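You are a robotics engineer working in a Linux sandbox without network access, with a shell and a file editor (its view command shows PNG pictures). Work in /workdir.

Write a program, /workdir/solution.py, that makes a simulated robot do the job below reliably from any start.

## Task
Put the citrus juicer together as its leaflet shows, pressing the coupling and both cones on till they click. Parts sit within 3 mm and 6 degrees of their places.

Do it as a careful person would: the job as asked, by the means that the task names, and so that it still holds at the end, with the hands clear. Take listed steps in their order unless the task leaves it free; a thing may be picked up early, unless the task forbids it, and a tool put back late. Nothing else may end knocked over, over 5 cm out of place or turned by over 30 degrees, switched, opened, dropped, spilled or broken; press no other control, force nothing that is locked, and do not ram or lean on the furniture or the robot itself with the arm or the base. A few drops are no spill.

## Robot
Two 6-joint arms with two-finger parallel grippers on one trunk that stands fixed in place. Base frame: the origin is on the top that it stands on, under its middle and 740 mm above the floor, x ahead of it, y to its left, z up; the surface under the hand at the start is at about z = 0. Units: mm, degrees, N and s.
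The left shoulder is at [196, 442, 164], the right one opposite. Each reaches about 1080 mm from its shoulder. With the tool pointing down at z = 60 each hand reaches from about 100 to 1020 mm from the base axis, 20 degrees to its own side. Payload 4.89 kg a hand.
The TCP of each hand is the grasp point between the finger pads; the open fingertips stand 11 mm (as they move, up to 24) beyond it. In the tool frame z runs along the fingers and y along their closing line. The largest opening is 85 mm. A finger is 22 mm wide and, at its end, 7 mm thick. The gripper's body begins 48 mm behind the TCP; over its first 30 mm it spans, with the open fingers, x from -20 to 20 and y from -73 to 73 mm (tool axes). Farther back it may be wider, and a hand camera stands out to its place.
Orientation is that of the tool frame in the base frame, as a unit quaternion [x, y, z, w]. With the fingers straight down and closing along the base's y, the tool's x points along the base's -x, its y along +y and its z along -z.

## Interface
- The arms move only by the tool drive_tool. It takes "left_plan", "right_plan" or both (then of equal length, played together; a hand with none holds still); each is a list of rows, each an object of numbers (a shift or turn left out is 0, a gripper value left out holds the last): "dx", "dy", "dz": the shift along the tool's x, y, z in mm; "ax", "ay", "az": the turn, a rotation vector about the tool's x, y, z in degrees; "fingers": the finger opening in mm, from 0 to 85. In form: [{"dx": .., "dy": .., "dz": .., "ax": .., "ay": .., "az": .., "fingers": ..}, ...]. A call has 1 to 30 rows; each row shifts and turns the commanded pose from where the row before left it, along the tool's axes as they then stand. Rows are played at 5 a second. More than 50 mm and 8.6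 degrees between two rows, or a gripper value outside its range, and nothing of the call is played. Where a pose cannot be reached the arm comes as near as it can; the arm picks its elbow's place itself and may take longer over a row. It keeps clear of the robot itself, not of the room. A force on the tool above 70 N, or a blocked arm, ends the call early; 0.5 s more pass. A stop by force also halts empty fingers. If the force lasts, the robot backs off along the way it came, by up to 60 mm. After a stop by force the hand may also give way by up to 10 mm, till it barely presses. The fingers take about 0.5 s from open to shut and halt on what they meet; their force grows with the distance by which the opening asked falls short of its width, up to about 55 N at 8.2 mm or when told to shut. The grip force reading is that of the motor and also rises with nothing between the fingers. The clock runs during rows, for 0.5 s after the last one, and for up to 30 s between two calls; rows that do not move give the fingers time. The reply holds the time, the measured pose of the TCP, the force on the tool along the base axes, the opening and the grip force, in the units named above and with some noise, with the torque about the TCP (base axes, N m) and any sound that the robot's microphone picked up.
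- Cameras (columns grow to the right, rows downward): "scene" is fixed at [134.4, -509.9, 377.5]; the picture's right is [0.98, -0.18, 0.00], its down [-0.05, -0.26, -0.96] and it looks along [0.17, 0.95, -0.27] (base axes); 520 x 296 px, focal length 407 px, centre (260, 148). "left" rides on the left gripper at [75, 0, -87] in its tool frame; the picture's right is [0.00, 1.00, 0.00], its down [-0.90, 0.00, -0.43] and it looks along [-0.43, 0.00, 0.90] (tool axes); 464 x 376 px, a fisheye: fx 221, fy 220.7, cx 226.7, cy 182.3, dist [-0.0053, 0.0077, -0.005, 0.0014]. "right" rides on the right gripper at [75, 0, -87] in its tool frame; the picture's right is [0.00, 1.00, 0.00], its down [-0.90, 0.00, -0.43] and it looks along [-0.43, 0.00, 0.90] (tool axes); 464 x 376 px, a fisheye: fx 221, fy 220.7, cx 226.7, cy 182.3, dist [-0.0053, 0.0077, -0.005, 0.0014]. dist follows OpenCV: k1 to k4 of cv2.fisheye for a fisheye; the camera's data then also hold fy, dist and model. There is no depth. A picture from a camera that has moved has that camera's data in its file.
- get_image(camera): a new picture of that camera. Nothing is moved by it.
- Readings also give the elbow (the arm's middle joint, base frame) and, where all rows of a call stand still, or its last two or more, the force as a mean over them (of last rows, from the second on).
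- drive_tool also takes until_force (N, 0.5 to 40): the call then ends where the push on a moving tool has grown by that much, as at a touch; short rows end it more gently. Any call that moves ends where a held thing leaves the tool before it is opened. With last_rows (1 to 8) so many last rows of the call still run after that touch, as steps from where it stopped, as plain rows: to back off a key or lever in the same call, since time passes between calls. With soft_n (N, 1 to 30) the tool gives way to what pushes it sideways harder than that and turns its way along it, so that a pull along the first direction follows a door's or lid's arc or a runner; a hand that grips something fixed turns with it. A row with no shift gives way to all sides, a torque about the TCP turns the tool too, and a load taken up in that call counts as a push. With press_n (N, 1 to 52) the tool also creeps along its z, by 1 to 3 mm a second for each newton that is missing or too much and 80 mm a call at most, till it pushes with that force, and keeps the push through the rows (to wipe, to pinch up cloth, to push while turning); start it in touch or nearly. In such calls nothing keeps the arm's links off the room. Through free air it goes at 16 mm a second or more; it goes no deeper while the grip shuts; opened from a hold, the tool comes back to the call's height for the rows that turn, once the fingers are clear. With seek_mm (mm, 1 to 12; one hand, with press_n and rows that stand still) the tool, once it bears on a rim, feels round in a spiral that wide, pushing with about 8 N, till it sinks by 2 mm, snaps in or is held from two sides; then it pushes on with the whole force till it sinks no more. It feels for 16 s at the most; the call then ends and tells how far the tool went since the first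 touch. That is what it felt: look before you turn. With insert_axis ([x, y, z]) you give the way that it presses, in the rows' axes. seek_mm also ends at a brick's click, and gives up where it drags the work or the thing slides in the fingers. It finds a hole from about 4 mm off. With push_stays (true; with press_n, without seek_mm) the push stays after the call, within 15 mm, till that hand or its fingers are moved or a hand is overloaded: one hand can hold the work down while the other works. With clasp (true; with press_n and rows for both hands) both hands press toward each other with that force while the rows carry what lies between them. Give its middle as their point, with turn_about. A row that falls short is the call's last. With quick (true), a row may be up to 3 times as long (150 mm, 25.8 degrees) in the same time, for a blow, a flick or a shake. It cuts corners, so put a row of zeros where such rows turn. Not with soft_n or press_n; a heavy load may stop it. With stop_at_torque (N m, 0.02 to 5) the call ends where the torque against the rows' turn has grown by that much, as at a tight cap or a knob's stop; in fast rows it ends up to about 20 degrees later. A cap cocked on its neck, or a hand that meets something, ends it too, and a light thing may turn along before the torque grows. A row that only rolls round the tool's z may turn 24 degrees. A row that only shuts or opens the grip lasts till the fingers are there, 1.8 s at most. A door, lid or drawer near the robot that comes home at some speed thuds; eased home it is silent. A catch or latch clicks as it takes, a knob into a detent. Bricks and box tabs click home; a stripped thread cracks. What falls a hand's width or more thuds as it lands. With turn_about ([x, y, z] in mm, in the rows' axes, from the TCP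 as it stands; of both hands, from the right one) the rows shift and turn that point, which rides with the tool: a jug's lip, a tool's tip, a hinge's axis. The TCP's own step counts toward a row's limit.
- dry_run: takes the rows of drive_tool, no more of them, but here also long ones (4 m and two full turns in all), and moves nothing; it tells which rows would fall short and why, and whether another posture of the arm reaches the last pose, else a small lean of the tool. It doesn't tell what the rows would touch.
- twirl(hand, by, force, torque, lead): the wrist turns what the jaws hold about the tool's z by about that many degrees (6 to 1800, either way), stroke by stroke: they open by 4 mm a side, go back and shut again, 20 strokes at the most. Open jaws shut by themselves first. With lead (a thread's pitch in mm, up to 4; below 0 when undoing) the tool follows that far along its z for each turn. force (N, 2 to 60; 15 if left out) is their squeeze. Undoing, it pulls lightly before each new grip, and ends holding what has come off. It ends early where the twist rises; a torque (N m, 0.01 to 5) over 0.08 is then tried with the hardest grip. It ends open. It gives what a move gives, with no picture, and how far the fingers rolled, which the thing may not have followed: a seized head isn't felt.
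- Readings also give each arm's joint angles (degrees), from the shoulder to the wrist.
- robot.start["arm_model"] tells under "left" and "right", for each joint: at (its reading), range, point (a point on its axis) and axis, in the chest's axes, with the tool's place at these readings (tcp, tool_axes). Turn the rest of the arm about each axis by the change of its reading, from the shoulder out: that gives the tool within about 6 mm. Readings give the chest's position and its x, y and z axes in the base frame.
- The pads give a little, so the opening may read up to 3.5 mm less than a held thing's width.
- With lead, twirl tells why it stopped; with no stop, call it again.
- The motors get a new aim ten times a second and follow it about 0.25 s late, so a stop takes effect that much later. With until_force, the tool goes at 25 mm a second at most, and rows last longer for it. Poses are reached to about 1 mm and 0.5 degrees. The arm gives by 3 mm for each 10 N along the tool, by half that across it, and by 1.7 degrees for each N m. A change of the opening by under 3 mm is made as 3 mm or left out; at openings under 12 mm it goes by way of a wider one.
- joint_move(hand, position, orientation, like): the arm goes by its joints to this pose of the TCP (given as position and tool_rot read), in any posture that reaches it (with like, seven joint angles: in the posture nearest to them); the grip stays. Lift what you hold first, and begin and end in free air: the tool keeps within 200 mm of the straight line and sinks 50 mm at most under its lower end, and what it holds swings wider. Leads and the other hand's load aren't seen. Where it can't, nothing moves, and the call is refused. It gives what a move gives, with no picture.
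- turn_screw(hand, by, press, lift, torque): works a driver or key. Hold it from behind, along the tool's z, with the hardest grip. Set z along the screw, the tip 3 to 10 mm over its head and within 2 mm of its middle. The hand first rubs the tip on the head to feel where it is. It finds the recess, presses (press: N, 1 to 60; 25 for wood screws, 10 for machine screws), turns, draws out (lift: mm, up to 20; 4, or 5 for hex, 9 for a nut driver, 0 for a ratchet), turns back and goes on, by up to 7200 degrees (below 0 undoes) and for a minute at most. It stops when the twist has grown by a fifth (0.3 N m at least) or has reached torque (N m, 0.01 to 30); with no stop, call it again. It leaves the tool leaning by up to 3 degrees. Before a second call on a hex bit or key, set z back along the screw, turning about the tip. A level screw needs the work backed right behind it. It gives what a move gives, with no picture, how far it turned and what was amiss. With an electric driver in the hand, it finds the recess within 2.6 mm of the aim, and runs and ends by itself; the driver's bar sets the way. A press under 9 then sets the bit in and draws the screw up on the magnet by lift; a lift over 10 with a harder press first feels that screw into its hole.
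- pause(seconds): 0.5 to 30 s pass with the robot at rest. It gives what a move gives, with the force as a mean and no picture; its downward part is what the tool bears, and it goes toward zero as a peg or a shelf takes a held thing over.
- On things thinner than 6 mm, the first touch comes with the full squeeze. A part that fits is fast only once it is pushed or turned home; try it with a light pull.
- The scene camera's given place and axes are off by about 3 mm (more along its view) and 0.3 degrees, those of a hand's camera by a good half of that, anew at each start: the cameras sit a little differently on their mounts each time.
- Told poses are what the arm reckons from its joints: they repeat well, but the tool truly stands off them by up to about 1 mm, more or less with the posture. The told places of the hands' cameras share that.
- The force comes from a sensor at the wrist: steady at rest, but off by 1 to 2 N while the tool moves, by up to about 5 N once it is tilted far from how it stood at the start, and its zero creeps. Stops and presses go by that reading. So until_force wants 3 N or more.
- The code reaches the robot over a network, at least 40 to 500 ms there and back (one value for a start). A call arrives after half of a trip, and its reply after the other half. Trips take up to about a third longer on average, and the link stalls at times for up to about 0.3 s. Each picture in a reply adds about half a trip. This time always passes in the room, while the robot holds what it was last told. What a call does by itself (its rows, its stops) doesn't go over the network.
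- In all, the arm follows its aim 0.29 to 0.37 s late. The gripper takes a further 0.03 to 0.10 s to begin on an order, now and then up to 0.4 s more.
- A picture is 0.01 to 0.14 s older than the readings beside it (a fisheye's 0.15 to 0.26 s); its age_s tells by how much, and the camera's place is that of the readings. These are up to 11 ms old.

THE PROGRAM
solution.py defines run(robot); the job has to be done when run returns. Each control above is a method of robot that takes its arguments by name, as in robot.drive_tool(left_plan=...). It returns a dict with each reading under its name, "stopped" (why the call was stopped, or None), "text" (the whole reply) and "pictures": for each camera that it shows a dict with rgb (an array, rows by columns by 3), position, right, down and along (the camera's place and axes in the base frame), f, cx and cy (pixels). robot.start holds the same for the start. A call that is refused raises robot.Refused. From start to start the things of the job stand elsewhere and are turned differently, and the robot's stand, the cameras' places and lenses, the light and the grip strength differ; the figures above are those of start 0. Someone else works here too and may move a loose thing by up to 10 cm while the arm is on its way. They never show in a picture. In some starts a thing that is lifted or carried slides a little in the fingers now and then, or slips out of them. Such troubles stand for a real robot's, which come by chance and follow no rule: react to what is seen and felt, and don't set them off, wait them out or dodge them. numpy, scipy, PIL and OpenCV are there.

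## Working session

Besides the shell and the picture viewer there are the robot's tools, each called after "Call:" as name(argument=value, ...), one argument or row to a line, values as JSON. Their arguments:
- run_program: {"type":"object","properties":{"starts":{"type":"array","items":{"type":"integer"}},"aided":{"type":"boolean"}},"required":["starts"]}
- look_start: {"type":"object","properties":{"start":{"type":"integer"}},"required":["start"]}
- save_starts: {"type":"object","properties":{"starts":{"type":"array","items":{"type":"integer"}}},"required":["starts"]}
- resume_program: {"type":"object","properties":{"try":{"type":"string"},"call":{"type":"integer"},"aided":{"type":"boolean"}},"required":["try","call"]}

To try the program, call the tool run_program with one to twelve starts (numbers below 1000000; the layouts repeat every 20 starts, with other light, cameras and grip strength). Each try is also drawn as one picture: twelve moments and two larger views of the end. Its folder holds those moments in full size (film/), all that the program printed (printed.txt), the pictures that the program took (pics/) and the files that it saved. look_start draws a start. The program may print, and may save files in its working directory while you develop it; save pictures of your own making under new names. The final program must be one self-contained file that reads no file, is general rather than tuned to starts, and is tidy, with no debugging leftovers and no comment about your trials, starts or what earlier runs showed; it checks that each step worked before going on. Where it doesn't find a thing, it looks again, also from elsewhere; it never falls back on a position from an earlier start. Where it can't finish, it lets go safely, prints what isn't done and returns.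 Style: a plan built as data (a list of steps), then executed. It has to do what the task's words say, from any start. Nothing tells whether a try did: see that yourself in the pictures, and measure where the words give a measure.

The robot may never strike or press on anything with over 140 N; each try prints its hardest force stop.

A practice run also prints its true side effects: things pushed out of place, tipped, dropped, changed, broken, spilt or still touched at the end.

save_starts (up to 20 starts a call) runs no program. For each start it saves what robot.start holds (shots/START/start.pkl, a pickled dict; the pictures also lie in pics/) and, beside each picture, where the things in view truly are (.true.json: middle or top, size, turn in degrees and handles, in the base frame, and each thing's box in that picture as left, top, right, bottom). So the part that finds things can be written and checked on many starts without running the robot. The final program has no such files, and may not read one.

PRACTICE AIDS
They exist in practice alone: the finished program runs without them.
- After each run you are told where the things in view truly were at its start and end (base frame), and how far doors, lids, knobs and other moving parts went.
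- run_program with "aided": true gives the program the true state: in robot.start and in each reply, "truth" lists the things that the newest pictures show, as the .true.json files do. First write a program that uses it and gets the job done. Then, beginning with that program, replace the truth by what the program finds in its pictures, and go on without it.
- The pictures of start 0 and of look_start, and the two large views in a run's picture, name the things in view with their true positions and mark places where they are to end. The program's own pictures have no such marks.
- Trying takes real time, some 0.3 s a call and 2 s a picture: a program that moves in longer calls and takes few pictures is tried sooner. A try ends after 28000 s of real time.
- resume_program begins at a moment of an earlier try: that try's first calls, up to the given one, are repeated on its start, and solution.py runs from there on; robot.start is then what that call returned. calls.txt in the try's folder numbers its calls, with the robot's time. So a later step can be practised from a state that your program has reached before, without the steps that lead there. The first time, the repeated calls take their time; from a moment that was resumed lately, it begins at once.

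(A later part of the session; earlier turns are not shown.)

```bash
cd /workdir && cat dev/job.py; cat dev/aid.py dev/exp_topple.py dev/exp.py dev/truth.py dev/env.py dev/lg.py
```

```text
class Held(NamedTuple):
    hand: str
    part: Part
    grasp: Grasps


class Job(Eyes):
    def __init__(self, robot):
        super().__init__(robot)
        self.lost, self.corrections = set(), []
        self.clicks_before = 0

    def approach(self, part):
        """Brings a hand over the part until the plan and what the camera sees there agree."""
        for _ in range(6):
            if part in KEYS:
                self.orient(KEYS[part][0])
            self.orient(part)
            carry, planned = self.choose(part), self.where[part]
            tool = compose(planned, carry.grasp.tools)
            self.spread(carry.hand, carry.grasp.opening)
            self.reach(carry.hand, raised(tool, 45, 45), [tool])
            self.locate(carry.hand, part)
            still_fits = self.worth(carry.hand, part, self.where[part], carry.grasp.only(None))[0] > -np.inf
            if still_fits and part in self.oriented and max(apart(planned, self.where[part])) < 10:
                return carry
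        raise Trouble(f"the {part.name} keeps moving")

    def pick(self, part):
        hand, grasp, goal, to_seat = self.approach(part)
        self.line(hand, raised(compose(self.where[part], grasp.tools), 45))
        if not self.track(self.stand_in(part), self.look(hand)):
            raise Trouble(f"the {part.name} has moved")
        pose = self.where[part]
        tool = compose(pose, grasp.tools)
        self.line(hand, raised(tool, 36))
        self.feel(hand, tool, 4)
        miss = (self.pose(hand)[0] - tool[0]) @ tool[1]
        if np.linalg.norm(miss) < 3:
            self.grip(hand, 0)
        if abs(self.gap(hand) - grasp.width) > 3.5:
            self.grip(hand, grasp.opening)
            self.shift(hand, 80, 20)
            self.forget_turn(part)
            self.locate(hand, part)
            if part is SPINDLE and apart(pose, self.where[part])[0] < 3:
                self.search(part, pose[0])
            raise Trouble(f"the fingers didn't get hold of the {part.name}")
        grasp = grasp._replace(tools=compose(grasp.tools, (miss * [1, 0, 1], np.eye(3))))
        balls = balls_of(part)
        self.loads[hand] = np.column_stack([(balls[:, :3] - grasp.tools[0]) @ grasp.tools[1], balls[:, 3]])
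        self.held = Held(hand, part, grasp)
        del self.room.posts[part]
        self.shift(hand, 32, 8)
        self.shift(hand, 78, 26)
        self.check_hold()
        return goal, to_seat

    def holds(self):
        return self.gap(self.held.hand) > self.held.grasp.width - 4

    def check_hold(self):
        if not self.holds():
            raise Trouble(f"the {self.held.part.name} slipped out of the fingers")

    def let_go(self, pose):
        hand, part, grasp = self.held
        self.grip(hand, grasp.width + 8)
        self.loads[hand], self.held = (), None
        self.note(part, pose)
        self.clues.pop(part, None)
        if is_toppled(part, pose):
            self.lost.add(part)
            self.line(hand, raised(self.aims[hand], 0, 55), 6)
        self.shift(hand, 45, 12)

    def set_down(self, rest):
        hand, part, grasp = self.held
        tool = compose(rest, grasp.tools)
        self.reach(hand, raised(tool, 110), [tool])
        self.line(hand, raised(tool, 25), 25)
        self.feel(hand, raised(tool, -4), 2)
        self.check_hold()
        self.let_go(rest)

    def put_back(self):
        """Empties the hand: sets its part down on a free place, or notes where it fell."""
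        hand, part, grasp = self.held
        self.grip(hand, 0)
        pose = compose(self.pose(hand), inverse(grasp.tools))
        if not self.holds():
            self.loads[hand], self.held = (), None
            self.where[part] = pose
            self.lost.add(part)
            self.grip(hand, grasp.width + 8)
            return self.shift(hand, 50, 12)
        if self.room.from_things(pose[0][None, None], 0)[0] < 0:
            self.shift(hand, 90, 10)
        rests = [rest for spot in self.spots(part, self.where[part][0])[:60] for rest in self.resting_poses(part, spot)]
        if part is COUPLING:
            rests += [standing(*middle_of(part, rest)[:2], yaw_of(rest)) for rest in rests]
        if part is SPINDLE:
            holder = self.where[HOLDER]
            rests = [standing(*holder[0][:2], yaw_of(holder) + yaw, HOLDER_FLOOR) for yaw in range(0, 360, 60)] + rests
        for rest in rests:
            if self.worth(hand, part, rest, grasp.only(None))[0] > -np.inf:
                return self.set_down(rest)
        raise Trouble(f"there is no place to put the {part.name} down")

    def retrieve(self, part):
        """Finds a part that has fallen: in the seat or the holder under it, or else on the bench."""
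        fell = self.where[part][0]
        self.forget_turn(part)
        if part.lies:
            self.may_lie.add(part)
        if part is SPINDLE and np.linalg.norm((fell - self.where[HOLDER][0])[:2]) < 5:
            return self.take_note(HOLDER, self.where[HOLDER])
        if np.linalg.norm((fell - self.where[BASE][0])[:2]) < (5 if part is SPINDLE else 30):
            self.note(part, standing(*self.where[BASE][0][:2], yaw_of(self.where[part]), part.seat))
            if part is SPINDLE or self.sight(part):
                return
        self.search(part, fell)

    def push(self, hand, limit, zero, depth):
        """Presses down in short steps, giving way to the side, until something clicks or the force reaches the limit."""
        clicks, lowest = self.clicks, self.pose(hand)[0][2] - depth
        for _ in range(int(limit / 3 + depth)):
            force = self.force(hand) - zero
            if self.clicks > clicks or force[2] > limit or self.pose(hand)[0][2] < lowest:
                break
            position, axes = self.aims[hand]
            if self.follow(hand, [(position + np.append(0.1 * force[:2], -min(limit / 4, 1.5)), axes)]):
                break
        self.follow(hand, straight(self.aims[hand], raised(self.pose(hand), 0.2), 5))

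    def sink(self, tool, zero):
        """Lowers the held part until it bears on something; returns how far it is short of its seat."""
        hand, part, _ = self.held
        for may_wiggle in (part is SPINDLE, False):
            if (short := self.lower(tool)) > 1.5:
                self.push(hand, min(part.bears, 10), zero, short + 1)
            short = self.pose(hand)[0][2] - tool[0][2]
            if not may_wiggle or short < part.entered:
                return short
            self.wiggle()

    def lower(self, tool):
        hand, part, _ = self.held
        position, axes = self.aims[hand]
        self.feel(hand, (np.append(position[:2], tool[0][2] - 4), axes), min(part.bears / 4, 2.5))
        self.check_hold()
        return self.pose(hand)[0][2] - tool[0][2]

    def wiggle(self):
        """Turns the spindle to and fro under a light push until its hexagon drops in."""
        hand, _, grasp = self.held
        start = self.pose(hand)
        spindle = compose(raised(start, -2), inverse(grasp.tools))
        for angle in (5, 10, 0, -5, -10, -16, -22, -28, -34, -20, -6, 8, 16, 22, 28, 34, 17, 0):
            pose = compose((spindle[0], rz(angle) @ spindle[1]), grasp.tools)
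            if self.slack(hand, self.arms[hand].joints(*pose), self.gap(hand), skip=self.fitted)[0] > -3:
                self.line(hand, pose)
            if self.pose(hand)[0][2] < start[0][2] - 1.2:
                break

    def slide(self, tool):
        """How far the held part has slid down in the fingers, felt by touching it down on the rim beside its seat."""
        hand, part, _ = self.held
        depth = part.entry - part.seat
        self.shift(hand, depth + 2, 5)
        self.line(hand, (self.aims[hand][0] + 4 * unit(tool[1][:, 1]), tool[1]))
        return max(self.lower(tool) - depth, 0)

    def tap_about(self, tool, zero):
        """Taps the held part down at places ever farther from the aim until it goes in."""
        hand, part, _ = self.held
        rim = self.pose(hand)[0][2]
        for count in range(part not in (RING, COVER), 45):
            level = self.pose(hand)[0][2]
            rim = level if level < rim - 12 else max(rim, level)
            above = max(rim, tool[0][2] + part.entry - part.seat) + 2
            spot = tool[0] + 0.5 * math.sqrt(count) * rz(137.5 * count)[:, 0]
            stops = [(self.aims[hand][0], above)] * 2 + [(spot, above)] * 2 + [(spot, rim + 0.5)] + [(spot, rim - 1.3)] * 2
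            self.follow(hand, [(np.append(place[:2], height), tool[1]) for place, height in stops])
            self.check_hold()
            if self.pose(hand)[0][2] < rim - 0.7 and self.sink(tool, zero) < part.entered:
                break
        return self.pose(hand)[0][2] - tool[0][2]

    def insert(self, seat):
        """Puts the held part into its seat."""
        hand, part, grasp = self.held
        host = BASKET if BASKET in self.fitted else BASE
        if not self.sight(host, [hand], seat[1] @ grasp.tools[1]):
            self.search(host, self.where[host][0])
        if np.linalg.norm((self.where[host][0] - seat[0])[:2]) > 10:
            raise Trouble("the juicer has moved")
        seat = np.append(self.where[host][0][:2], part.seat), seat[1]
        tool = compose(seat, grasp.tools)
        clear = max(done.seat + done.height for done in self.fitted) + 14 - part.seat
        self.reach(hand, raised(tool, max(clear, 70)), [tool])
        self.line(hand, raised(tool, clear), 25)
        self.settle(hand)
        self.check_hold()
        zero = self.force(hand)
        self.line(hand, raised(tool, clear - 2))
        self.feel(hand, raised(tool, part.entry - part.seat + 4), 4)
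        short = self.sink(tool, zero)
        if part in (RING, COVER) and short > 3:
            tool = raised(tool, self.slide(tool))
            short = self.pose(hand)[0][2] - tool[0][2]
        if short > part.entered:
            short = self.tap_about(tool, zero)
        if part.click_at and self.clicks == self.clicks_before and short < part.entered:
            self.push(hand, part.bears, zero, short + 6)
        if not -3.5 < short < (part.entered if part.click_at else min(part.entered, 4)):
            self.line(hand, raised(self.pose(hand), clear + 20 - short), 10)
            raise Trouble(f"the {part.name} didn't go in")
        self.let_go((seat[0], compose(self.pose(hand), inverse(grasp.tools))[1] if part is SPINDLE else seat[1]))

    def press_home(self, part):
        """Presses on the part's top with the fingertips until it clicks."""
        gap, height = part.click_at
        presses = upright_grasps((0, 0, height), range(0, 360, 15), part.leans, gap, False)
        tools = compose(self.where[part], presses.tools)
        worth = {hand: self.room_for(hand, tools, gap, [part, *self.fitted]) - presses.prices - self.detour(hand, tools)
                 - np.linalg.norm(self.pose(hand)[0] - self.where[part][0]) / 30 for hand in HANDS}
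        hand = max(HANDS, key=lambda hand: worth[hand].max())
        tool = pick_out(tools, worth[hand].argmax())
        self.spread(hand, gap)
        self.reach(hand, raised(tool, 45), [tool])
        self.settle(hand)
        zero, clicks = self.force(hand), self.clicks
        self.line(hand, raised(tool, 18))
        self.feel(hand, raised(tool, -4), 2.5)
        self.push(hand, 55, zero, 12)
        self.grip(hand, gap + 10)
        self.shift(hand, 45)
        if self.clicks == clicks:
            raise Trouble(f"the {part.name} didn't click")

    def check_seat(self, part):
        """Looks whether the part sits in the juicer; one that is a little off is set anew."""
        seat = self.where[part]
        view = self.sight(self.stand_in(part))
        if view is None:
            self.lost.add(part)
        if view is None or abs(self.where[part][0][2] - part.seat) > 1:
            raise Trouble(f"the {part.name} isn't in its seat")
        distance, angle = apart(seat, self.where[part])
        if not part.click_at and max(distance - 3.5, angle - 3) > 1.5 * self.corrections.count(part):
            self.corrections.append(part)
            raise Trouble(f"the {part.name} sits askew")

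    def persist(self, attempt, part=None):
        """Repeats an attempt till it reports success; after a mishap the hand is emptied and the part found again."""
        for _ in range(16):
            try:
                if self.held:
                    self.put_back()
                if part in self.lost:
                    self.retrieve(part)
                    self.lost.remove(part)
                if attempt(part):
                    self.dead_ends = {hand: [] for hand in HANDS}
                    return
            except Trouble as trouble:
                print(f"Trying again: {trouble}.")
        raise Trouble("all tries have failed")

    def try_to_bring(self, part):
        if self.ahead(part).picks(part):
            return True
        self.set_down(self.pick(part)[0])
        return False

    def try_to_fit(self, part):
        def clicked():
            return part.click_at and self.clicks > self.clicks_before and abs(self.where[part][0][2] - part.seat) < 1

        if not clicked():
            goal, to_seat = self.pick(part)
            if not to_seat:
                self.set_down(goal)
                return False
            self.clicks_before = self.clicks
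            self.insert(goal)
        if part.click_at and not clicked():
            self.press_home(part)
        self.check_seat(part)
        return True

    def try_to_rise(self, _):
        for hand in HANDS:
            if self.pose(hand)[0][2] < 260:
                self.travel(hand, raised(self.pose(hand), 260 - self.pose(hand)[0][2]))
        return True

    def gather(self):
        """Moves the parts that the growing juicer would cut off from the arms."""
        self.orient(BASE)
        for part in ORDER[ORDER.index(PITCHER):]:
            self.persist(self.try_to_bring, part)

    def fit(self, part):
        self.clicks_before = self.clicks
        self.persist(self.try_to_fit, part)
        self.fitted.append(part)
        if part is COUPLING:
            self.forget_turn(part)

    def stand_clear(self):
        self.persist(self.try_to_rise)


PLAN = [
    ("find the parts", Job.survey),
    ("bring the parts within reach", Job.gather),
    ("press the drive coupling onto the motor base", Job.fit, COUPLING),
    ("put the drive spindle into the coupling", Job.fit, SPINDLE),
    ("set the juice pitcher on the base", Job.fit, PITCHER),
    ("hang the pulp basket into the pitcher", Job.fit, BASKET),
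    ("lay the pulp control ring into the basket", Job.fit, RING),
    ("press the lime cone onto the spindle", Job.fit, LIME),
    ("press the lemon cone onto the lime cone", Job.fit, LEMON),
    ("put the dust cover on", Job.fit, COVER),
]


def run(robot):
    job = Job(robot)
    left = list(PLAN)
    try:
        while left:
            _, step, *arguments = left[0]
            step(job, *arguments)
            left.pop(0)
    except (Trouble, robot.Refused) as trouble:
        print(f"Stopped: {trouble}.")
    try:
        job.stand_clear()
    except (Trouble, robot.Refused) as trouble:
        print(f"The hands aren't clear: {trouble}.")
    for words, *_ in left:
        print(f"Not done: {words}.")


# ---------------- development logging (not part of the final program)
import pickle,sys,traceback,time as _time
class Dev(Job):
    def __init__(s,robot):
        super().__init__(robot); s.T={}; s.shots=[]; s.seen=set(); s.truth(robot.start); s.depth=0; s.stack=[]
    def say(s,*a): print('%4.0f'%s.state['time_s'],' '*s.depth,*a)
    def truth(s,r):
        s.seen={t['name'] for t in r.get('truth') or []}
        for t in r.get('truth') or []: s.T[t['name']]=t
    def listen(s,r):
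        if r.get('heard'): s.say('heard',r['heard'])
        if r.get('stopped') and 'as much as was asked' not in r['stopped']: s.say('STOPPED',r['stopped'][:170])
        if r.get('pictures'): s.truth(r)
        return super().listen(r)
    def look(s,h):
        v=super().look(h)
        s.shots.append(dict(tag=' '.join(s.stack),hand=h,pic=s.latest[h][0],mount=s.mounts[h],shown=np.packbits(v.shown),truth=dict(s.T),seen=s.seen,fitted=[p.name for p in s.fitted],
            where={p.name:q for p,q in s.where.items()},held=s.held and (s.held[1].name,s.held[2].tools),state={k:v for k,v in s.state.items() if k not in('pictures','truth','text')}))
        s.say('look',len(s.shots)-1,h[0],v.camera[0].round())
        return v
    def err(s,part):
        q=s.where.get(part)
        if q is None: return ''
        m=middle_of(part,q); out='at %s yaw %.0f%s'%(m.round(1),yaw_of(q),' lying' if is_lying(q) else '')
        if TN[part] in s.seen:
            t=truepose(s.T,part); d=m-middle_of(part,t); a=wrap(yaw_of(q)-yaw_of(t))
            out+=' ERR %s yaw %.0f tilt %s'%(d.round(1),a,s.T[TN[part]]['tilt'])
        return out
    def follow(s,h,poses,fingers=None,**o):
        r=super().follow(h,poses,fingers,**o)
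        if s.stack and s.stack[-1].split(':')[0] in('push','tap_about','wiggle','sink'): s.say('.',s.pose(h)[0].round(1),s.force(h),s.gap(h))
        return r
    def grip(s,h,g):
        super().grip(h,g); s.say('grip',h[0],g,'->',s.gap(h),s.pose(h)[0].round(1),s.force(h))
    def route(s,h,*a):
        r=super().route(h,*a)
        if r is None: s.say('NOROUTE',h,np.round(a[0]),np.round(a[1]),s.margins(h,[a[0],a[1]],s.gap(h),s.loads[h]).round().tolist(),'other',s.joints(s.other(h)))
        return r
    def in_reach(s,*a):
        r=super().in_reach(*a)
        if not r: s.say('OUT OF REACH')
        return r
    def choose(s,part):
        c=super().choose(part); t=compose(s.where[part],c.grasp.tools)
        s.say('choose',c.hand,'seat' if c.to_seat else 'stage %s'%c.goal[0].round(),'lean %.0f'%math.degrees(math.acos(min(1,-t[1][2,2]))),'w',c.grasp.width); return c
def _wrap(name,after=None):
    f=getattr(Job,name)
    def g(s,*a,**k):
        part=next((x for x in a if isinstance(x,Part)),None) or (s.held and name in('insert','put_back','set_down') and s.held.part) or None
        if not after: s.say(name,part.name if part else '')
        s.stack.append(name+(':'+part.name.split()[-2 if part in (LIME,LEMON) else -1] if part else '')); s.depth+=1
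        try: r=f(s,*a,**k)
        finally: s.stack.pop(); s.depth-=1
        if after: s.say(name,part.name if part else '',after(s,part,r,a))
        return r
    setattr(Dev,name,g)
for n in 'fit gather pick insert press_home put_back set_down retrieve search check_seat push wiggle tap_about examine'.split(): _wrap(n)
_scores=[]
_fit=fit
def fit(*a,**k):
    r=_fit(*a,**k); _scores.append(round(float(r[1]),2)); return r
_wrap('track',lambda s,p,r,a:f'{r} {_scores[-1]} '+s.err(p))
_wrap('find',lambda s,p,r,a:f'{r} '+s.err(p))
_wrap('orient',lambda s,p,r,a:s.err(p))
_wrap('read_coupling',lambda s,p,r,a:f'{_scores[-3:]} {COUPLING in s.oriented} '+s.err(COUPLING))
_wrap('calibrate',lambda s,p,r,a:f'{_scores[-1]} {s.mounts[a[0]].round(1)}')
_wrap('slide',lambda s,p,r,a:'%.1f'%r)
_wrap('sink',lambda s,p,r,a:'short %.1f'%r)
_wrap('inspect',lambda s,p,r,a:'' if r else 'NO VANTAGE')
_wrap('survey',lambda s,p,r,a:f'wall {s.room.wall} leaflet {s.room.leaflet}')
_wrap('make_room',lambda s,p,r,a:'' if r else 'NO ROOM')
_say=Dev.say
Dev.say=lambda s,*a:None if a[0] in('make_room','inspect') and not a[-1] else _say(s,*a)
def devrun(robot,body):
    out=sys.stdout; sys.stdout=open('log.txt','w',buffering=1); np.set_printoptions(suppress=True,linewidth=200)
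    job=Dev(robot); t0=_time.process_time()
    try: body(job); print('DONE')
    except Trouble as e: print('TROUBLE',e)
    except Exception: print(traceback.format_exc())
    finally:
        print('cpu %.0f'%(_time.process_time()-t0)); pickle.dump(job.shots,open('shots.pkl','wb')); sys.stdout=out
def whole(job):
    try:
        for _,step,*a in PLAN: getattr(job,step.__name__)(*a)
    finally: job.stand_clear()

def topple(job,part,tilt):
    job.orient(part); pose=job.where[part]; G=grasps_of(part,pose)[0]
    body=np.vstack([body_of(part,standing(0,0)),circle(6.5,20)])
    lean=np.degrees(np.arccos(np.minimum(1,-G.tools[1][:,2,2])))
    for hand in HANDS[::1 if pose[0][1]>100 else -1]:
        w=job.worth(hand,part,pose,G)
        for i in [i for i in np.argsort(-w) if w[i]>-np.inf and lean[i]>lean.max()-1][:6]:
            g=G.only(i); y=g.tools[1][:,1]
            for spot in job.spots(part,np.array([330,job.room.wall-450,0]))[:24:3]:
                for yaw in job.random.permutation(12)*30:
                    for sign in (1,-1):
                        R=rz(yaw)@turn(sign*tilt*y); m=R@(part.height/2*UP)
                        rest=(np.array([spot[0]-m[0],spot[1]-m[1],-(body@R.T)[:,2].min()]),R)
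                        if job.worth(hand,part,rest,g.only(None))[0]>-np.inf:
                            job.choose=lambda p:Carry(hand,g,rest,False)
                            try: job.pick(part)
                            finally: del job.choose
                            tool=compose(rest,g.tools); job.reach(hand,raised(tool,110),[tool]); job.line(hand,raised(tool,25),25); job.feel(hand,raised(tool,-4),2)
                            job.grip(hand,g.width+14); job.loads[hand],job.held=(),None
                            job.line(hand,raised(job.aims[hand],25,60),12); job.shift(hand,60,25)
                            job.note(part,standing(*spot)); job.say('TOPPLED',part.name,spot,'top toward %.0f'%heading_of(R[:,2])); return spot
    job.say('CANNOT TOPPLE',part.name)
def body(job):
    job.survey(); job.gather()
    for part in ORDER[1:]:
        tilt={SPINDLE:90,LIME:100,LEMON:100,RING:100}.get(part)
        if tilt:
            try:
                spot=topple(job,part,tilt)
                if spot is not None:
                    job.room.posts.pop(part); job.where[part]=standing(spot[0]+15,spot[1]-10,0,120); job.lost.add(part)
            except Trouble as e: job.say('Trying (topple)',e)
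        job.fit(part)
    job.stand_clear()
def run(robot): devrun(robot,body)
def run(robot): devrun(robot,whole)

TN={BASE:'juicer motor base',HOLDER:'spindle holder',**{p:p.name for p in (COUPLING,SPINDLE,PITCHER,BASKET,RING,LIME,LEMON,COVER)}}
LOOSE=(COUPLING,SPINDLE,PITCHER,BASKET,RING,LIME,LEMON,COVER)
def truepose(T,part):
    t=T[TN[part]]; c=np.array(t['centre'],float)
    if part.lies and abs(t['tilt']-part.lies[0])<(45 if part.lies[0]==90 else 10): return lying(part,c[0],c[1],t['yaw'])
    if part is PITCHER: c-=9.4*rz(t['yaw'])[:,0]
    z=c[2]-part.height/2
    if abs(z)<1.1: z=0
    return standing(c[0],c[1],t['yaw'],z)
import sys,pickle,glob,json,time
sys.path.insert(0,'/workdir/dev')
from sheet import *
for f in ('kin','motion','parts','plan','see','eyes','job'): exec(open(f'/workdir/dev/{f}.py').read())
def shots(run,start='*'): return pickle.load(open(glob.glob(f'/workdir/runs/{run:03d}_start{start}/shots.pkl')[0],'rb'))
def bgr(im): return np.ascontiguousarray(np.clip(im,0,255).astype(np.uint8)[...,::-1])
def survey(s):
    f=[g for g in glob.glob(f'/workdir/runs/*_start{s}/shots.pkl') if 9<=int(g.split('/')[3][:3])<=11][0]
    return pickle.load(open(f,'rb'))
_start=pickle.load(open('/workdir/shots/0/start.pkl','rb'))
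class _R: start=_start
_B=Body(_R)
MOUNT=np.array([75.,0,-87])
np.set_printoptions(suppress=True,linewidth=170)
def mkview(sh,err=np.zeros(3),fingers=True):
    h=sh['hand']; _B.state=sh['state']
    v=View(sh['pic'],_B.pose(h),MOUNT+err)
    if fingers:
        for b in finger_bodies(_B.gap(h)): v.hide(placed(v.tool,b))
        balls=joined(_B.shape(h)[:5]+_B.shape(_B.other(h))+[(MAST[None,:,:3],MAST[:,3])])
        v.hide_balls(balls[0][0],balls[1])
    return v
def draw(v,looks,pose,c=None,w=100,px=300,gain=1.0):
    c=pose[0] if c is None else c
    d=unit(c-v.camera[0]); u=unit(v.camera[1][:,0]-d*(v.camera[1][:,0]@d)); t=np.cross(d,u); D=np.linalg.norm(c-v.camera[0])
    g=(np.indices((px,px))[::-1]+.5)*w/px-w/2
    pix=v.project(c+g[0][...,None]*u+g[1][...,None]*t)
    im=bgr(v.sample(v.rgb,pix)*gain); im[v.sample(v.shown,pix)==0,0]=200
    for body,tint in looks:
        P=placed(pose,outline((v.camera[0]-pose[0])@pose[1],body))-v.camera[0]
        for p in np.stack([P@u,P@t],-1)/(P@d)[:,None]*D*px/w+px/2-.5: cv2.circle(im,tuple(np.round(p*16).astype(int)),10,(255,0,255),-1,cv2.LINE_AA,4)
    return im
exec(open('/workdir/dev/truth.py').read())
def allshots(*runs):
    for run in runs:
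        for f in sorted(glob.glob(f'/workdir/runs/{run:03d}_start*/shots.pkl')):
            yield int(f.split('/')[3][9:]),pickle.load(open(f,'rb'))
def stretch(im,lo=1,hi=60):
    a,b=np.percentile(im,[lo,hi]); return np.clip((im-a)/(b-a+1e-6)*255,0,255).astype(np.uint8)
PARTS={p.name:p for p in TN}
def calib(S):
    out={}
    for h in HANDS:
        V=[mkview(x,fingers=False) for x in S if x['tag']=='survey' and x['hand']==h][:1]
        p,sc=fit(V,PADS,V[0].tool,np.c_[np.diag([6,6,7]),np.zeros((3,3))]); out[h]=-compose(inverse(V[0].tool),p)[0]
    return out
def dataset(*runs):
    for run in runs:
        try: C=pickle.load(open(f'/tmp/calib{run}.pkl','rb'))
        except Exception: C={}
        for s,S in allshots(run):
            if s not in C: C[s]=calib(S); pickle.dump(C,open(f'/tmp/calib{run}.pkl','wb'))
            for x in S: x['err']=C[s][x['hand']]; x['start']=s; x['run']=run
            yield s,S
def V(x): return mkview(x,x['err'])
def slides(pose,r): return np.c_[r*pose[1][:2],np.zeros((2,3))]

def NV(x):
    h=x['hand']; _B.state=x['state']; v=View(x['pic'],_B.pose(h),x['mount']); v.shown=np.unpackbits(x['shown'])[:v.shown.size].reshape(v.shown.shape); return v
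is_upright=lambda p:p[1][2,2]>0.9
import sys,re,glob
run=int(sys.argv[1]); t0=float(sys.argv[3]) if len(sys.argv)>3 else 0; t1=float(sys.argv[4]) if len(sys.argv)>4 else 1e9
opts=sys.argv[5:]; dots='.' in opts; full=dots or 'f' in opts
for s in sys.argv[2].split(','):
    print('=====',s); last=None; t=0; out=[]
    for l in open(glob.glob(f'/workdir/runs/{run:03d}_start{s}/log.txt')[0]):
        l=l.rstrip(); m=re.match(r' *(\d+) +(.*)',l); body=m.group(2) if m else l
        if m: t=int(m.group(1))
        if not t0<=t<=t1: continue
        if body.startswith(('look ','orient ','calibrate')) or (body.startswith('. [') and not dots): continue
        if body.startswith('find') and t<45 and 'True' in body: continue
        if body==last: continue
        last=body
        for a,b in (('drive ',''),('juice ',''),('pulp control ',''),('pulp ',''),('motor ',''),('spindle holder','holder'),('dust ',''),(' cone',''),('np.float64',''),(' tilt 0',''),('True','T'),('False','F'),('; the commanded pose is now the measured one','')): body=body.replace(a,b)
        body=re.sub(r'\[ ','[',re.sub(r' +',' ',body)).strip()
        if full: print(t,body[:170]); continue
        w=body.split()
        if w[0] in('pick','insert','push','check_seat','survey','grip','make_room'): continue
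        if w[0]=='track' and ' T ' in body:
            e=re.search(r'ERR \[(.*?)\]',body); sc=float(re.search(r' T (\S+)',body).group(1))
            if not e or np_ok(e) if False else (not e or max(abs(float(x)) for x in e.group(1).split())<2.2): continue
        if w[0]=='read_coupling' and ' T ' in body: continue
        if w[0]=='choose':
            body=' '.join([w[1][0]]+w[2:-2]).replace('seat lean ','L').replace('lean ','L')
            if out and out[-1]==body: continue
        if w[0]=='NOROUTE': 
            if out and out[-1]=='NOROUTE': continue
            body='NOROUTE'
        if w[0]=='sink': body='s'+w[2]
        if w[0]=='fit': body='\n%d %s:'%(t,w[1].upper())
        if w[0] in('Trying','STOPPED','TROUBLE'): body='\n   %d %s'%(t,body)
        out.append(body[:150])
    if not full: print(' | '.join(out))
```

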